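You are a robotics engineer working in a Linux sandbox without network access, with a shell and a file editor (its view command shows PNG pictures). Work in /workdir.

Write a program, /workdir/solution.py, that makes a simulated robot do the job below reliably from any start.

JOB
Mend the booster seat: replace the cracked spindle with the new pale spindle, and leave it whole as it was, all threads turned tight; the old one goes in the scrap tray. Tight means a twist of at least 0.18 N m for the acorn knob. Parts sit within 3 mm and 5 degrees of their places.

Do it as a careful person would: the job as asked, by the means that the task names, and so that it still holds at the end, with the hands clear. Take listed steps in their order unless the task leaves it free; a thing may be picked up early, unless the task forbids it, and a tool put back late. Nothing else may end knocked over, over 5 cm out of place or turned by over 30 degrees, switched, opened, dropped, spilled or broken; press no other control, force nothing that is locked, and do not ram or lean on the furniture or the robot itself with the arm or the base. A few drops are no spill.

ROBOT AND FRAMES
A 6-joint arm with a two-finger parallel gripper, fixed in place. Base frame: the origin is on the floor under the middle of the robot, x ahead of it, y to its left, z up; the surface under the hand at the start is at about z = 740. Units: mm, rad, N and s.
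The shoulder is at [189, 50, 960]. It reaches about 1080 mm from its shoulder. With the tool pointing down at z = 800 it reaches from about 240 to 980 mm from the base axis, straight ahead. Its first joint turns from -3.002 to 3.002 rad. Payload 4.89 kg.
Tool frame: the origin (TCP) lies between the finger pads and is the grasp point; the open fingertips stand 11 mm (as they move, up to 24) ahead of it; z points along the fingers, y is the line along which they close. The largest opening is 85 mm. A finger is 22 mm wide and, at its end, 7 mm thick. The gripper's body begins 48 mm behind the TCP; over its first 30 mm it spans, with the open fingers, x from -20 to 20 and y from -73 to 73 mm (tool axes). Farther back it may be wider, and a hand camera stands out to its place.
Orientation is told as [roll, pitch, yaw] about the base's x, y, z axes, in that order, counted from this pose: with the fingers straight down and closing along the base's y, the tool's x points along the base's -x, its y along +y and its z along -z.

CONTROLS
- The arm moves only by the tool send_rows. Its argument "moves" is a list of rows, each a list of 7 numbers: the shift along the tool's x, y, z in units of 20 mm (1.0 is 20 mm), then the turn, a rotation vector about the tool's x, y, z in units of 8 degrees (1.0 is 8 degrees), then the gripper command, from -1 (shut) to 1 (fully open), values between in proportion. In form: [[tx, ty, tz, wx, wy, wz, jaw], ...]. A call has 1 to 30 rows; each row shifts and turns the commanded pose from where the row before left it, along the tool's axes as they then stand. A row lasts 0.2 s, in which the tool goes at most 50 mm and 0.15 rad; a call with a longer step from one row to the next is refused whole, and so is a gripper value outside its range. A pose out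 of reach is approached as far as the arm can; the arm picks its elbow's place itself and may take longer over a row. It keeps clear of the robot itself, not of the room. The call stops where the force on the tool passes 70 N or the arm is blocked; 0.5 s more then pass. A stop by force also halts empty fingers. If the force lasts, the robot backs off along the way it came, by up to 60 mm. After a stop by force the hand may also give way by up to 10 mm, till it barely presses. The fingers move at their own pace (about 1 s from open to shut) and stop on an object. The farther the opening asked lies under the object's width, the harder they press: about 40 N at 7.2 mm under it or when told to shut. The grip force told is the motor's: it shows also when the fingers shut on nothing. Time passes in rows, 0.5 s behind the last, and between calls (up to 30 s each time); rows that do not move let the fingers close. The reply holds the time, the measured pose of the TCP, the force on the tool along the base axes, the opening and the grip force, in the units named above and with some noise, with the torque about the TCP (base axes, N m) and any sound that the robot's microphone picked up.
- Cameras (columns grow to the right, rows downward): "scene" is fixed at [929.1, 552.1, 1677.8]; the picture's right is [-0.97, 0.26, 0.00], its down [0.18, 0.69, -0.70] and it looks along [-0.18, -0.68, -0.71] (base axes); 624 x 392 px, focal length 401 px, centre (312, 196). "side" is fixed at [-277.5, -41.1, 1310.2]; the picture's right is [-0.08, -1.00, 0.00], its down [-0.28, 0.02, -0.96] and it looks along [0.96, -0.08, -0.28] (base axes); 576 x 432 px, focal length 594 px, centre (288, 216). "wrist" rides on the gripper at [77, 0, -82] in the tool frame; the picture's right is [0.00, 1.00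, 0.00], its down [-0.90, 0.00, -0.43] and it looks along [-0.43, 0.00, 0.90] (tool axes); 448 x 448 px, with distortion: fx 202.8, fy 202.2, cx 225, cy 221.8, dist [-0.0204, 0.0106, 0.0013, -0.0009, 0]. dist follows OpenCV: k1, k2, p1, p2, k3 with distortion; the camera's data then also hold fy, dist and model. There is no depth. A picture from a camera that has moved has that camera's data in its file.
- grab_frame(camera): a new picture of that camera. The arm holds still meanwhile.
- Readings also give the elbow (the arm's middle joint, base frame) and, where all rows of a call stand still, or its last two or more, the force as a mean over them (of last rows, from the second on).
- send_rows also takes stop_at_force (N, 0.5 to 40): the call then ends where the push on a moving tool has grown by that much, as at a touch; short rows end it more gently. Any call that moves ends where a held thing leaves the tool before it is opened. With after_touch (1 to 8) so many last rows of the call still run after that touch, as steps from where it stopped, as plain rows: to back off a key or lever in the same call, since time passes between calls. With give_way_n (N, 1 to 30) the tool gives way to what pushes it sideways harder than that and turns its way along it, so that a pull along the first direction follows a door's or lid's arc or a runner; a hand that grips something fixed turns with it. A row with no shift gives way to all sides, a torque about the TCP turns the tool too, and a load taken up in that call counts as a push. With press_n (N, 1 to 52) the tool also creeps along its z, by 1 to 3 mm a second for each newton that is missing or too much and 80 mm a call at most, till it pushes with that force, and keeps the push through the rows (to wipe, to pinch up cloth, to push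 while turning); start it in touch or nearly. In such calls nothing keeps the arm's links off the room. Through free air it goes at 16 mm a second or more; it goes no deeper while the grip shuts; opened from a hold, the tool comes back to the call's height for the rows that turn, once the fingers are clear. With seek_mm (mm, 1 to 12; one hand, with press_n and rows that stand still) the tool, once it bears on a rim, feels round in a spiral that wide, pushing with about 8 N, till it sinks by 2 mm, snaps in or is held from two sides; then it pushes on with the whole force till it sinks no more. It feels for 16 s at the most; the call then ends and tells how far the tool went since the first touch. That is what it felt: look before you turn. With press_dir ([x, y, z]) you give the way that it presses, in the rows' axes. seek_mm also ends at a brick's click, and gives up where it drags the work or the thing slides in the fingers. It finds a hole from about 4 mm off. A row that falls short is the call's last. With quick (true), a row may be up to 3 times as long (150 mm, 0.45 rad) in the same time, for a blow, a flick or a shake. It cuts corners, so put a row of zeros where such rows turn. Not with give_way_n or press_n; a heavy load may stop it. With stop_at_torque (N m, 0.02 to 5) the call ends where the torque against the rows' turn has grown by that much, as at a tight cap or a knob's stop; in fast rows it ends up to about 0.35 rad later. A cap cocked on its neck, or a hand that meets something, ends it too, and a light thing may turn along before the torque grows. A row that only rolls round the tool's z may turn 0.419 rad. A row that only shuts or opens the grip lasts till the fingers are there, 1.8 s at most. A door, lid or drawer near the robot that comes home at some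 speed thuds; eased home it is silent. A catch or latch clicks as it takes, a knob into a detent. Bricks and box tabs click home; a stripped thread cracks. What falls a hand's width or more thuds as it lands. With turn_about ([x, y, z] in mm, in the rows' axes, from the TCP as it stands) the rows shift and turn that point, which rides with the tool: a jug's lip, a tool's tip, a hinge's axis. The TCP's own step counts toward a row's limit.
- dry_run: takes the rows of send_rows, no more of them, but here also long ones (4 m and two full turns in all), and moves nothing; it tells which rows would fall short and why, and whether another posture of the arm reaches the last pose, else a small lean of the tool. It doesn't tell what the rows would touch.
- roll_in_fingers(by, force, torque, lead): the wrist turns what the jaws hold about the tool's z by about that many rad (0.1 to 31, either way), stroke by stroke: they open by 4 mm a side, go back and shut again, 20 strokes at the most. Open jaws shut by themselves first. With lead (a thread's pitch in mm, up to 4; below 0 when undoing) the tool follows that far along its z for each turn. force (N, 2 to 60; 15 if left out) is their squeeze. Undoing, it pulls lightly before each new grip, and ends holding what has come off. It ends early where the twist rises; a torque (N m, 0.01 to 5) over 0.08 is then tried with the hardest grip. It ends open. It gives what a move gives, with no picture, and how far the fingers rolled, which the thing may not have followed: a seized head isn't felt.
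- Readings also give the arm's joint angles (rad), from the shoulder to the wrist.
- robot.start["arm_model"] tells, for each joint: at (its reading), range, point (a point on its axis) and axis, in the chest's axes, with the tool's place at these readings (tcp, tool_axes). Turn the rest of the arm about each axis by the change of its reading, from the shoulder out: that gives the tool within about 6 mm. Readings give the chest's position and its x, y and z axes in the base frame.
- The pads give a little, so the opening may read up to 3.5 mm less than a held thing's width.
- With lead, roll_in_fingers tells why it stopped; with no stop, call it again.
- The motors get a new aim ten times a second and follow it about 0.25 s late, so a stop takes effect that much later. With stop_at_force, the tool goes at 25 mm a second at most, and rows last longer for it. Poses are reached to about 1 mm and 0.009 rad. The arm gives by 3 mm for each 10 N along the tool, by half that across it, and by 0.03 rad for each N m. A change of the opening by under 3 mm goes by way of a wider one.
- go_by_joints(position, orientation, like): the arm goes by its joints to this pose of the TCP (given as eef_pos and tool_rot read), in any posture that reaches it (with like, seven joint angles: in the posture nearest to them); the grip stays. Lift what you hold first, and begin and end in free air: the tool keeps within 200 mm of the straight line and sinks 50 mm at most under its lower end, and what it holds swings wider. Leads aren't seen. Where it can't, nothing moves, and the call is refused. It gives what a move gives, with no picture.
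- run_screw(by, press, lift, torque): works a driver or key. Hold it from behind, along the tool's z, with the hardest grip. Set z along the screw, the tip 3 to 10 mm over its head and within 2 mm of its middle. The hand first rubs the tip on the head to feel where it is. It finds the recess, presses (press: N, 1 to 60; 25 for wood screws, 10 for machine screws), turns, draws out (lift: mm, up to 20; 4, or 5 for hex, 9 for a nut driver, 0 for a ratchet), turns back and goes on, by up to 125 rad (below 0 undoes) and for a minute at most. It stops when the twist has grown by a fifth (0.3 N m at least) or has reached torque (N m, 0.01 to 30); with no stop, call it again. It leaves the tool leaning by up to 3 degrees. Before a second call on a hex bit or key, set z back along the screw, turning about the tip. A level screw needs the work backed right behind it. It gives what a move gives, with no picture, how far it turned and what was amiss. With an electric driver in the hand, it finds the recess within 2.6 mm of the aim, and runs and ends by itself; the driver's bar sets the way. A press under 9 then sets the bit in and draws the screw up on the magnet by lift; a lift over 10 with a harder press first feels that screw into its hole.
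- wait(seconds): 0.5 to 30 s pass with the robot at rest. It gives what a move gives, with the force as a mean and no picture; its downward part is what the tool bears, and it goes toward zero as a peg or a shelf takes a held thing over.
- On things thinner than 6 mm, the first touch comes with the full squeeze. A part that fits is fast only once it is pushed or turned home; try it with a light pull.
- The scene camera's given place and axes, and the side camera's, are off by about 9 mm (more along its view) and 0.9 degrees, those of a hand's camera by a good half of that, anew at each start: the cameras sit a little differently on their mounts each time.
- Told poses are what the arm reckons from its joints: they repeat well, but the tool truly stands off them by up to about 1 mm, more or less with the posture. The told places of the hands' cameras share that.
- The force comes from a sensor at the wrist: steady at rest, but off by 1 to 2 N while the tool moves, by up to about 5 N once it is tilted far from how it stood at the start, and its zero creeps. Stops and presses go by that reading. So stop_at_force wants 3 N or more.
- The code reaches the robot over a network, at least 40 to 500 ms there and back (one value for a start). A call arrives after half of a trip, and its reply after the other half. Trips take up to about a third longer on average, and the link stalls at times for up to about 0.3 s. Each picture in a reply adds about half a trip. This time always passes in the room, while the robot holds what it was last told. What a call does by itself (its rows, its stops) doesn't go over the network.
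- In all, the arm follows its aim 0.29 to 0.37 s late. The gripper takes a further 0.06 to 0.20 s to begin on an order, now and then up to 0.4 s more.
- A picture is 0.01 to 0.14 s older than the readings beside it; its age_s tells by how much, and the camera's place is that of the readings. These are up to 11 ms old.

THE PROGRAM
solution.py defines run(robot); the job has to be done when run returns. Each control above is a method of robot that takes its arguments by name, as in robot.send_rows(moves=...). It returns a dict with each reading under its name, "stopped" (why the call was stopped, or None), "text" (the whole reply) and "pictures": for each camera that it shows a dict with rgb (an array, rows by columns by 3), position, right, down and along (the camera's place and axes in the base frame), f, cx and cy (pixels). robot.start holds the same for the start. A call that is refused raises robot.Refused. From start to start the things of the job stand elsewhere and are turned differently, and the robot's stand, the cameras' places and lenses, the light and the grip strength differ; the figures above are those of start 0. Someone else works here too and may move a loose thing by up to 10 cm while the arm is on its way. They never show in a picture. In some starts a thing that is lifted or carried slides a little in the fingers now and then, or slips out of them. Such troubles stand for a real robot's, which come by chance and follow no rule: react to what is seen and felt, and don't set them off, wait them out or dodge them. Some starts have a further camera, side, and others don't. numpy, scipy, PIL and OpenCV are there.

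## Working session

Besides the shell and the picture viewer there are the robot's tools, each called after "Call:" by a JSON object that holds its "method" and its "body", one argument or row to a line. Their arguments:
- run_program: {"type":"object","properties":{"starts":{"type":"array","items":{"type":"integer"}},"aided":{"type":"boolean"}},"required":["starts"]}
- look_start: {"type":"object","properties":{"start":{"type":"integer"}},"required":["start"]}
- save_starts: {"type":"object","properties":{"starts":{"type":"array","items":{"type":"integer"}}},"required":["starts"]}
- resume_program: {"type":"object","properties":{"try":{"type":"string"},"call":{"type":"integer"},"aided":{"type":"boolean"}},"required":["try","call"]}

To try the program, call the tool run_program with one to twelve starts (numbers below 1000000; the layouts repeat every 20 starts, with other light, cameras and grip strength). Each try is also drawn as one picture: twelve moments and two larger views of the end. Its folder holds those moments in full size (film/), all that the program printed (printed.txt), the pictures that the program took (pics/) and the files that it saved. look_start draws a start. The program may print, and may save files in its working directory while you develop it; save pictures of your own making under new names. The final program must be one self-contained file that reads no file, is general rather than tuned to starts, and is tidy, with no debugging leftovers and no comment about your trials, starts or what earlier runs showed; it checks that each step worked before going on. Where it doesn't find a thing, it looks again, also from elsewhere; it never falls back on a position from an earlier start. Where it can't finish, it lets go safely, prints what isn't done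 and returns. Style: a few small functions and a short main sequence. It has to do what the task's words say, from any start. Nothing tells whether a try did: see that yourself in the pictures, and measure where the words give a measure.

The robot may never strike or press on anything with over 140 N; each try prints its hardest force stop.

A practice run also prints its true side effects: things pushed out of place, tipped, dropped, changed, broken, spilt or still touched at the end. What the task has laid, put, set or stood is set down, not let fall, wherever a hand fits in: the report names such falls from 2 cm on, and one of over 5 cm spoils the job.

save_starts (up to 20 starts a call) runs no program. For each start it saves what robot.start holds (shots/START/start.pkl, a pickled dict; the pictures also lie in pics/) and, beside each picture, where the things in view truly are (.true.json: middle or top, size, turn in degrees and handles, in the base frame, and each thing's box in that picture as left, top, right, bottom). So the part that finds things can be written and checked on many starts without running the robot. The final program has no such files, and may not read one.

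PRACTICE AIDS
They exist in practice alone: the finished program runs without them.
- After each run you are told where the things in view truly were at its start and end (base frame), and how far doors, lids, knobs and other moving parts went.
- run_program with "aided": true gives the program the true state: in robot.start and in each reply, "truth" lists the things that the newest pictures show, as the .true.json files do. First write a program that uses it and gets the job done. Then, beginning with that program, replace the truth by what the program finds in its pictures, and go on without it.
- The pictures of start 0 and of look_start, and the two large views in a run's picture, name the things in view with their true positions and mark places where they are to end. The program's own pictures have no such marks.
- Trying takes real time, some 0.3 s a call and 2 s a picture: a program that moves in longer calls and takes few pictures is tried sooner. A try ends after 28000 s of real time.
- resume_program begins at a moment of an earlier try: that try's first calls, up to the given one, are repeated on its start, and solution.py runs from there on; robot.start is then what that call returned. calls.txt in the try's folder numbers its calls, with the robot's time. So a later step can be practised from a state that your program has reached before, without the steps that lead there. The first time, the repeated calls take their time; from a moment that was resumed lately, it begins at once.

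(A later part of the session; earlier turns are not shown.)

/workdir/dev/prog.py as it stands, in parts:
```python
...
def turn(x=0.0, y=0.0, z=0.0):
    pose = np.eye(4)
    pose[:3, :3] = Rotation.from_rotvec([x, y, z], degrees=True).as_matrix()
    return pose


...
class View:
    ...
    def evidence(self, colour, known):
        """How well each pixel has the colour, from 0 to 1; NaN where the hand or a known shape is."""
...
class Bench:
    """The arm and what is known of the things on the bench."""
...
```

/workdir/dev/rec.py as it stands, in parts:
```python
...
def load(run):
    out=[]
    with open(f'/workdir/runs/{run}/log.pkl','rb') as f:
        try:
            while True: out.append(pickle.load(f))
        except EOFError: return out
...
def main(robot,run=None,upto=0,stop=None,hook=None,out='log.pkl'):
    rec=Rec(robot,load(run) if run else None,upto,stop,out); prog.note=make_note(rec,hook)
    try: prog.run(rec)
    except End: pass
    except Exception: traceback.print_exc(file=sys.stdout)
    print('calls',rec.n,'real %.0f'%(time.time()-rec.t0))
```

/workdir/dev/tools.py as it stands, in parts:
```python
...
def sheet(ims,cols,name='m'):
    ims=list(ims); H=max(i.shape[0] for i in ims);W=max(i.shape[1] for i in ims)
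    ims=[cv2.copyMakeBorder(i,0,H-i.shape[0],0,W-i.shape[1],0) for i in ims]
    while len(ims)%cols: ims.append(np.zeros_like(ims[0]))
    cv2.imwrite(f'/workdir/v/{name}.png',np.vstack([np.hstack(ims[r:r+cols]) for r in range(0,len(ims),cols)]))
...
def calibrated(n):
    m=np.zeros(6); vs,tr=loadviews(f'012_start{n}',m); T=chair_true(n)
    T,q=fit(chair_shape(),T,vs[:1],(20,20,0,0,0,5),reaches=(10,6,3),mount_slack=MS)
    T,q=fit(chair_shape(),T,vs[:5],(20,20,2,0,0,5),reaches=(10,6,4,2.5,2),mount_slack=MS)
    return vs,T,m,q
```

View /workdir/v/m.png

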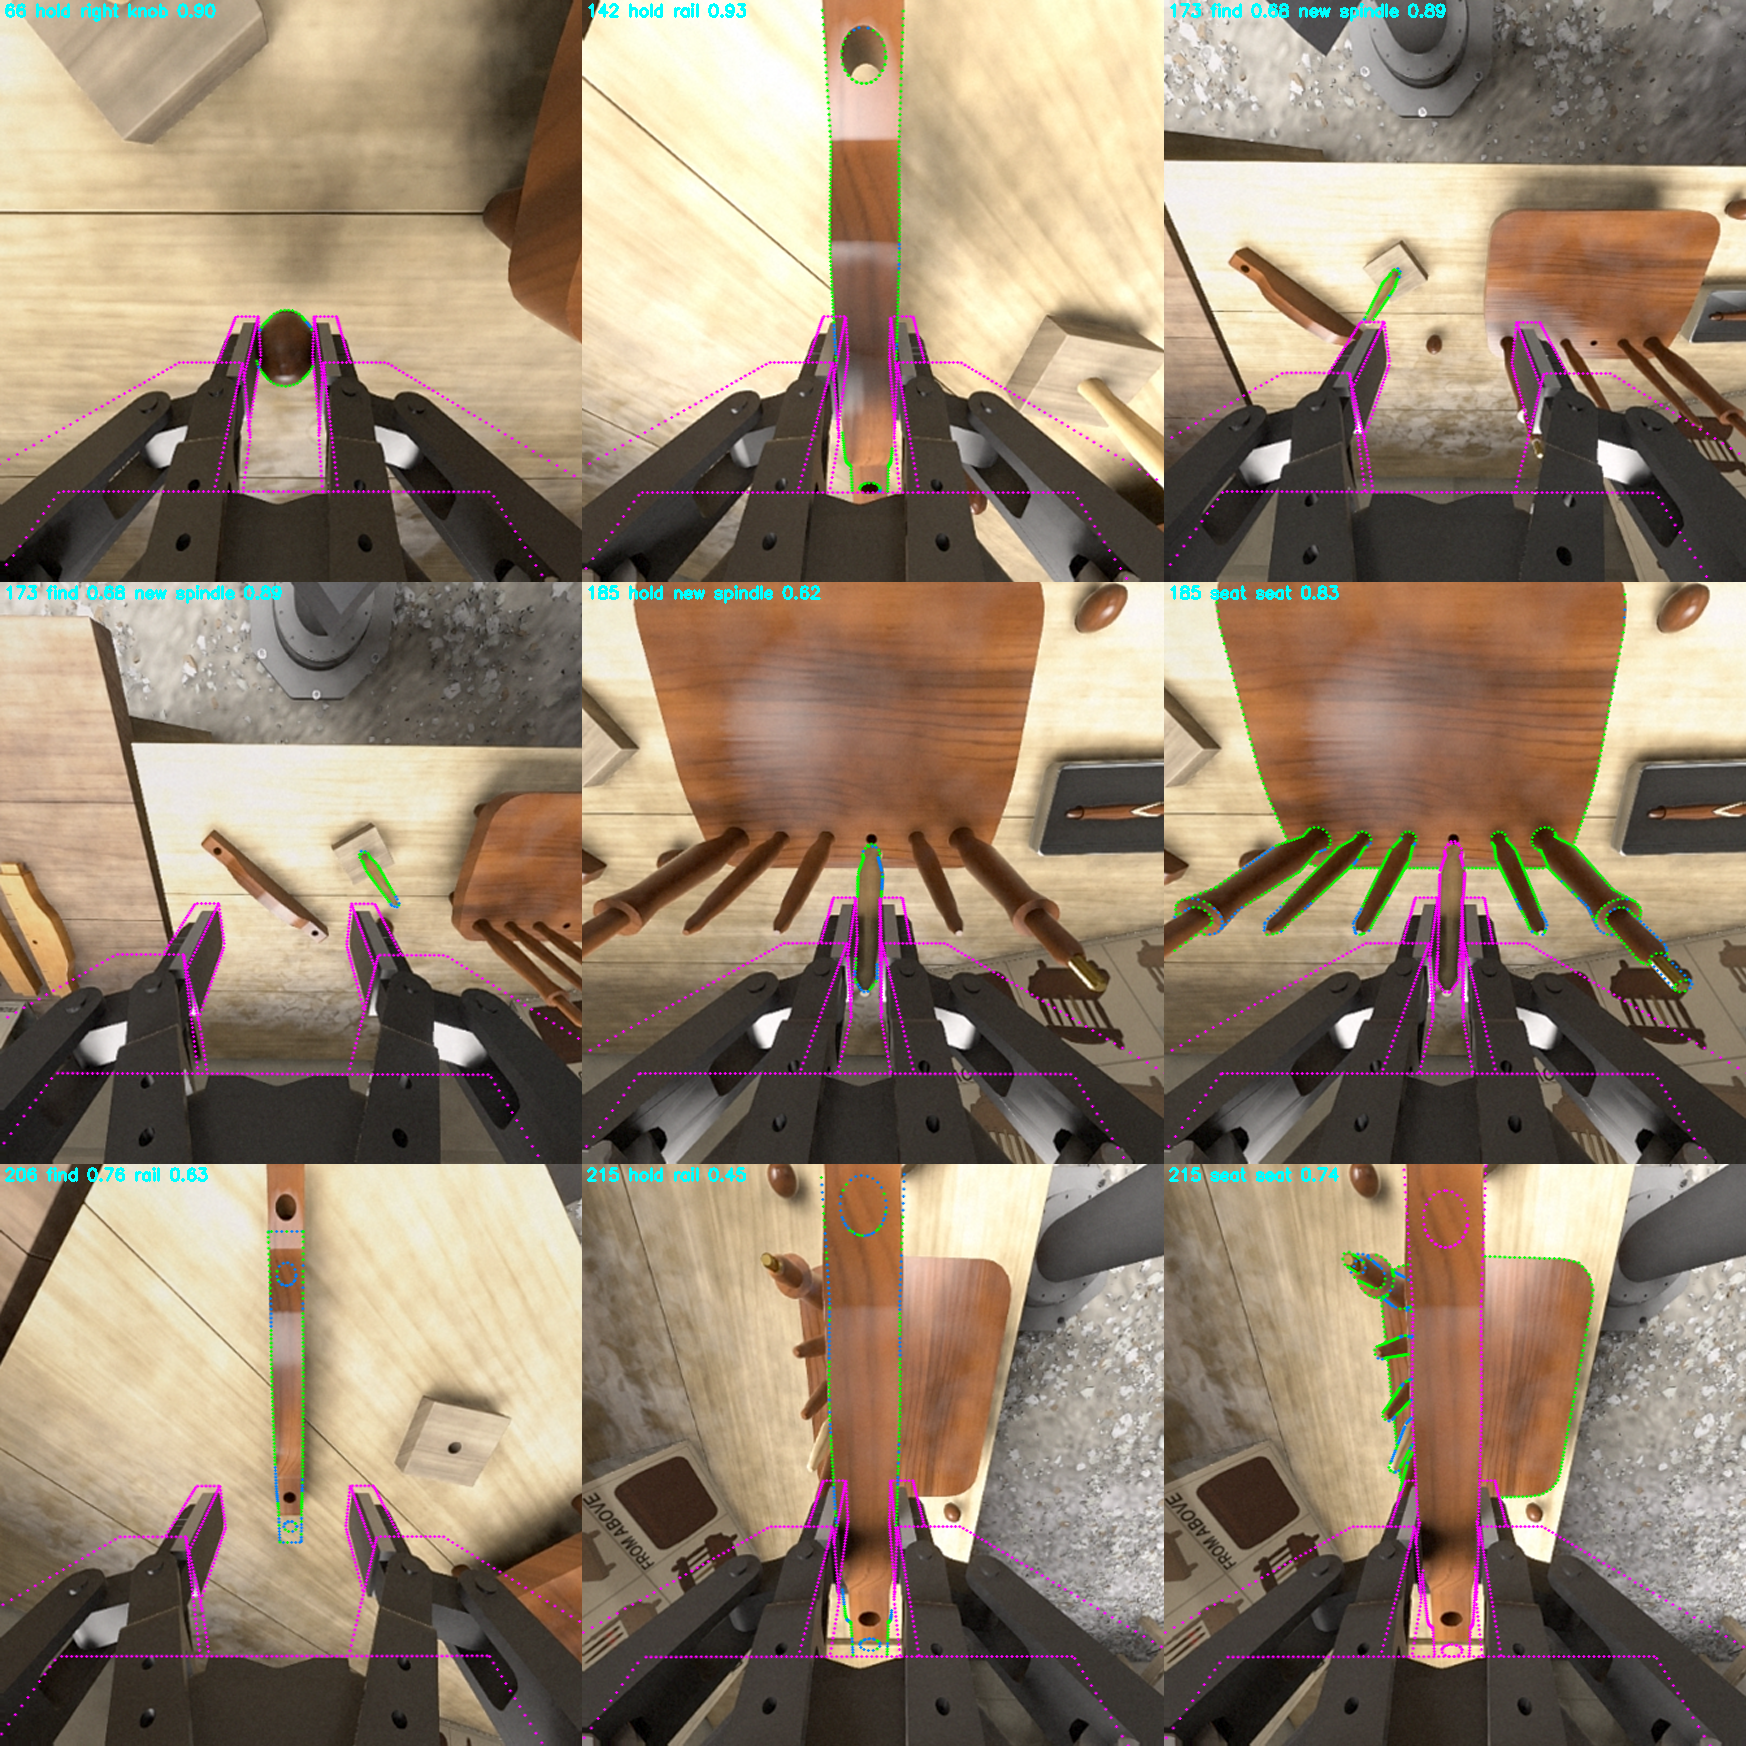

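```bash
cd /workdir/dev; cat shapefit.py | head -60; python3 - <<'E'
import rec,numpy as np
from prog import *
L=rec.load('019_start1')
for i in (132,142,152,155,173,185,195,206,215):
    r=L[i][2]
    if not r.get('truth'): continue
    print(i,[(t['name'][:9],np.round(turn(z=135)[:3,:3]@np.array(t['centre']),1).tolist(),t.get('tilt')) for t in r['truth'] if 'spindle' in t['name'] and 'stand' not in t['name']])
print(L[206][2]['truth'][0])
E
```

```text
from tools import *
import copy
names=['SEAT_PLAN','POST_PROFILE','SPINDLE_PROFILE','KNOB_PROFILE','RAIL_FACE','TRAY_PLAN']
P0={k:np.array(getattr(V,k),float) for k in names}; P0['misc']=np.array([[SEAT_TOP,11],[24,0.]])
def build(P):
    L={k:[tuple(r) for r in v] for k,v in P.items()}
    V.SEAT=prism(mirrored(L['SEAT_PLAN']),50,P['misc'][0,0])+on_posts(lathe(L['POST_PROFILE']))
    V.SPINDLE=lathe(L['SPINDLE_PROFILE']); V.KNOB=lathe(L['KNOB_PROFILE']); h=P['misc'][0,1]
    V.RAIL=moved(turn(x=90),prism(mirrored(L['RAIL_FACE']),-h,h))+on_posts(lathe([(29.9,6.4),(30.1,6.4)]))
    V.TRAY=prism(mirrored(L['TRAY_PLAN']),0,P['misc'][1,0])
def flat(P): return np.concatenate([P[k].ravel() for k in P0])
def unflat(x):
    P={};i=0
    for k in P0: n=P0[k].size; P[k]=x[i:i+n].reshape(-1,2); i+=n
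    return P
def verts(shape): return np.concatenate([s.reshape(-1,3) for s in shape])
def edges(shape):
    E=[];o=0
    for s in shape:
        i=o+np.arange(s.shape[0]*s.shape[1]).reshape(s.shape[:2]); o+=i.size
        E+=[np.c_[i[:-1].ravel(),i[1:].ravel()],np.c_[i.ravel(),np.roll(i,-1,1).ravel()]]
    return np.concatenate(E)
def onedge(p,vs,E):
    a=vs[E[:,0]];d=vs[E[:,1]]-a;l=(d*d).sum(1)+1e-9
    t=(((p[:,None]-a)*d).sum(2)/l).clip(0,1); k=norm(p[:,None]-a-t[...,None]*d,axis=2).argmin(1)
    return E[k],t[np.arange(len(p)),k]
x0=flat(P0); x=x0.copy()
sig=flat({k:np.full_like(v,1.5) for k,v in P0.items()}); S=unflat(sig)
S['POST_PROFILE'][4:,0]=1e-3; S['POST_PROFILE'][0,0]=1e-3; S['POST_PROFILE'][5:,1]=1e-3; S['SPINDLE_PROFILE'][[0,1,2,3,7,8],0]=1e-3; S['SPINDLE_PROFILE'][[0,1,2,7,8],1]=1e-3
S['KNOB_PROFILE'][[0,-1],0]=1e-3; S['RAIL_FACE'][0,1]=1e-3; S['RAIL_FACE'][[3,4],1]=1e-3; S['misc'][0,0]=1e-3; S['POST_PROFILE'][1:4,0]=4; S['SPINDLE_PROFILE'][4:7,0]=4; sig=flat(S)
for it in range(3):
    build(unflat(x)); sh=chair_shape(); v0=verts(sh); E=edges(sh); D=[]
    for k in range(len(x)):
        y=x.copy(); y[k]+=.01; build(unflat(y)); D.append((verts(chair_shape())-v0)*100)
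    D=np.array(D); build(unflat(x)); A=np.diag(sig**-2.); b=-(x-x0)/sig**2; qs=[]; es=[]
    for n in range(10):
        vs,T,m,q=calibrated(n); qs.append(q); es.append(six(inv(chair_true(n))@T)[[0,1,2,5]]); Js=[];os_=[];ws=[]
        for v in vs[:5]+vs[5:7]:
            p,nn=visible_outline(v,moved(T,sh),[]); 
            if not len(p): continue
            l=apply(inv(T),p); e,t=onedge(l,v0,E); px=v.project(p); o,c=edge_offsets(v,px,nn,2.5)
            G=np.stack([((v.project(apply(T,l+.01*np.eye(3)[k]))-px)*nn).sum(1)*100 for k in range(3)],1)
            dp=D[:,e[:,0]]*(1-t)[:,None]+D[:,e[:,1]]*t[:,None]
            J=(dp*G).sum(2).T
            N=[((v.project(apply(T@nudge(.01*np.eye(6)[k]),l))-px)*nn).sum(1)*100 for k in (0,1,5)]+[((v.project(p,v.told@nudge(m+.01*np.eye(6)[k]))-px)*nn).sum(1)*100 for k in range(6)]
            Js.append(np.c_[J,np.array(N).T]); os_.append(o); ws.append(c**2/(c**2+100)/(1+(o/.8)**2))
        J=np.vstack(Js);o=np.concatenate(os_);w=np.concatenate(ws)/10; H=J.T*w@J; g=J.T*w@o; K=len(x)
        Hn=inv(H[K:,K:]); A+=H[:K,:K]-H[:K,K:]@Hn@H[K:,:K]; b+=g[:K]-H[:K,K:]@Hn@g[K:]
    x=x+np.linalg.solve(A,b); print(np.round(qs,2),np.mean(es,0),np.std(es,0))
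for k,v in unflat(x).items(): print(k,'=',[tuple(r) for r in v.round(1).tolist()])
132 [('dark spin', [-363.5, 618.0, 875.0], 0), ('pale spin', [-26.9, 533.2, 825.0], 0), ('dark spin', [-279.3, 618.7, 875.0], 0), ('dark spin', [-237.6, 618.0, 875.0], 0), ('cracked s', [-321.0, 618.0, 875.0], 0)]
142 [('dark spin', [-363.5, 618.0, 875.0], 0), ('pale spin', [-26.9, 533.2, 825.0], 0), ('dark spin', [-279.3, 618.7, 875.0], 0), ('dark spin', [-237.6, 618.0, 875.0], 0), ('cracked s', [-321.0, 618.0, 875.0], 0)]
152 [('dark spin', [-363.5, 618.0, 875.0], 0), ('pale spin', [-26.9, 533.2, 825.0], 0), ('dark spin', [-279.3, 618.7, 875.0], 0), ('dark spin', [-237.6, 618.0, 875.0], 0), ('cracked s', [-321.0, 618.0, 875.0], 0)]
155 [('dark spin', [-363.5, 618.0, 875.0], 0), ('pale spin', [-26.9, 533.2, 825.0], 0), ('dark spin', [-279.3, 618.7, 875.0], 0), ('dark spin', [-237.6, 618.0, 875.0], 0), ('cracked s', [-321.0, 618.0, 875.0], 0)]
173 [('dark spin', [-363.5, 618.0, 875.0], 0), ('pale spin', [-26.9, 533.2, 825.0], 0), ('dark spin', [-279.3, 618.7, 875.0], 0), ('dark spin', [-237.6, 618.0, 875.0], 0), ('cracked s', [-612.4, 602.5, 752.0], 93)]
185 [('dark spin', [-363.5, 618.0, 875.0], 0), ('pale spin', [-321.7, 620.1, 907.0], 1), ('dark spin', [-279.3, 618.7, 875.0], 0), ('dark spin', [-237.6, 618.0, 875.0], 0), ('cracked s', [-612.4, 602.5, 752.0], 93)]
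195 [('dark spin', [-363.5, 618.0, 875.0], 0), ('pale spin', [-322.4, 619.4, 908.0], 1), ('dark spin', [-279.3, 618.7, 875.0], 0), ('dark spin', [-237.6, 618.0, 875.0], 0), ('cracked s', [-612.4, 602.5, 752.0], 93)]
206 [('dark spin', [-363.5, 618.0, 875.0], 0), ('pale spin', [-321.0, 618.0, 875.0], 0), ('dark spin', [-279.3, 618.7, 875.0], 0), ('dark spin', [-237.6, 618.0, 875.0], 0), ('cracked s', [-612.4, 602.5, 752.0], 93)]
215 [('dark spin', [-363.5, 618.0, 875.0], 0), ('pale spin', [-321.0, 618.0, 875.0], 0), ('dark spin', [-279.3, 618.7, 875.0], 0), ('dark spin', [-237.6, 618.0, 875.0], 0), ('cracked s', [-612.4, 602.5, 752.0], 93)]
{'name': 'dark spindle', 'centre': [694.0, -180.0, 875.0], 'size': [18.0, 18.0, 151.0], 'yaw': -135.0, 'tilt': 0, 'foot_top_z': [800.0, 951.0]}
```

```bash
cd /workdir/dev; cat > t1.py <<'E'
import rec,tools,prog,io,contextlib
from tools import *
B=[]; init=prog.Bench.__init__
def keep(s,r): init(s,r); B.append(s)
prog.Bench.__init__=keep
VS={}
def hook(r,tag,thing,share,pose,views):
    if views: VS[r.n]=views
L=rec.load('019_start1')
with contextlib.redirect_stdout(io.StringIO()): rec.main(None,'019_start1',len(L)-1,207,hook,None)
def red2(warm,yellow,bright): return np.maximum(expit((warm-.3)/.03), expit((warm-yellow-.04)/.02)*expit((warm-.12)/.02))
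ims=[]
for v in (VS[206][0],VS[173][1],VS[185][0]):
    for c in (red,red2):
        e=v.evidence(c,[]); ims.append(cv2.cvtColor(np.uint8(np.nan_to_num(e,nan=.3)*255),cv2.COLOR_GRAY2BGR))
for n in (0,3,5):
    vs,T,m,q=calibrated(n)
    for c in (red,red2):
        e=vs[0].evidence(c,[]); ims.append(cv2.cvtColor(np.uint8(np.nan_to_num(e,nan=.3)*255),cv2.COLOR_GRAY2BGR))
sheet([cv2.resize(i,None,fx=.75,fy=.75) for i in ims],4)
E
python3 t1.py
```

```text
(no output)
```

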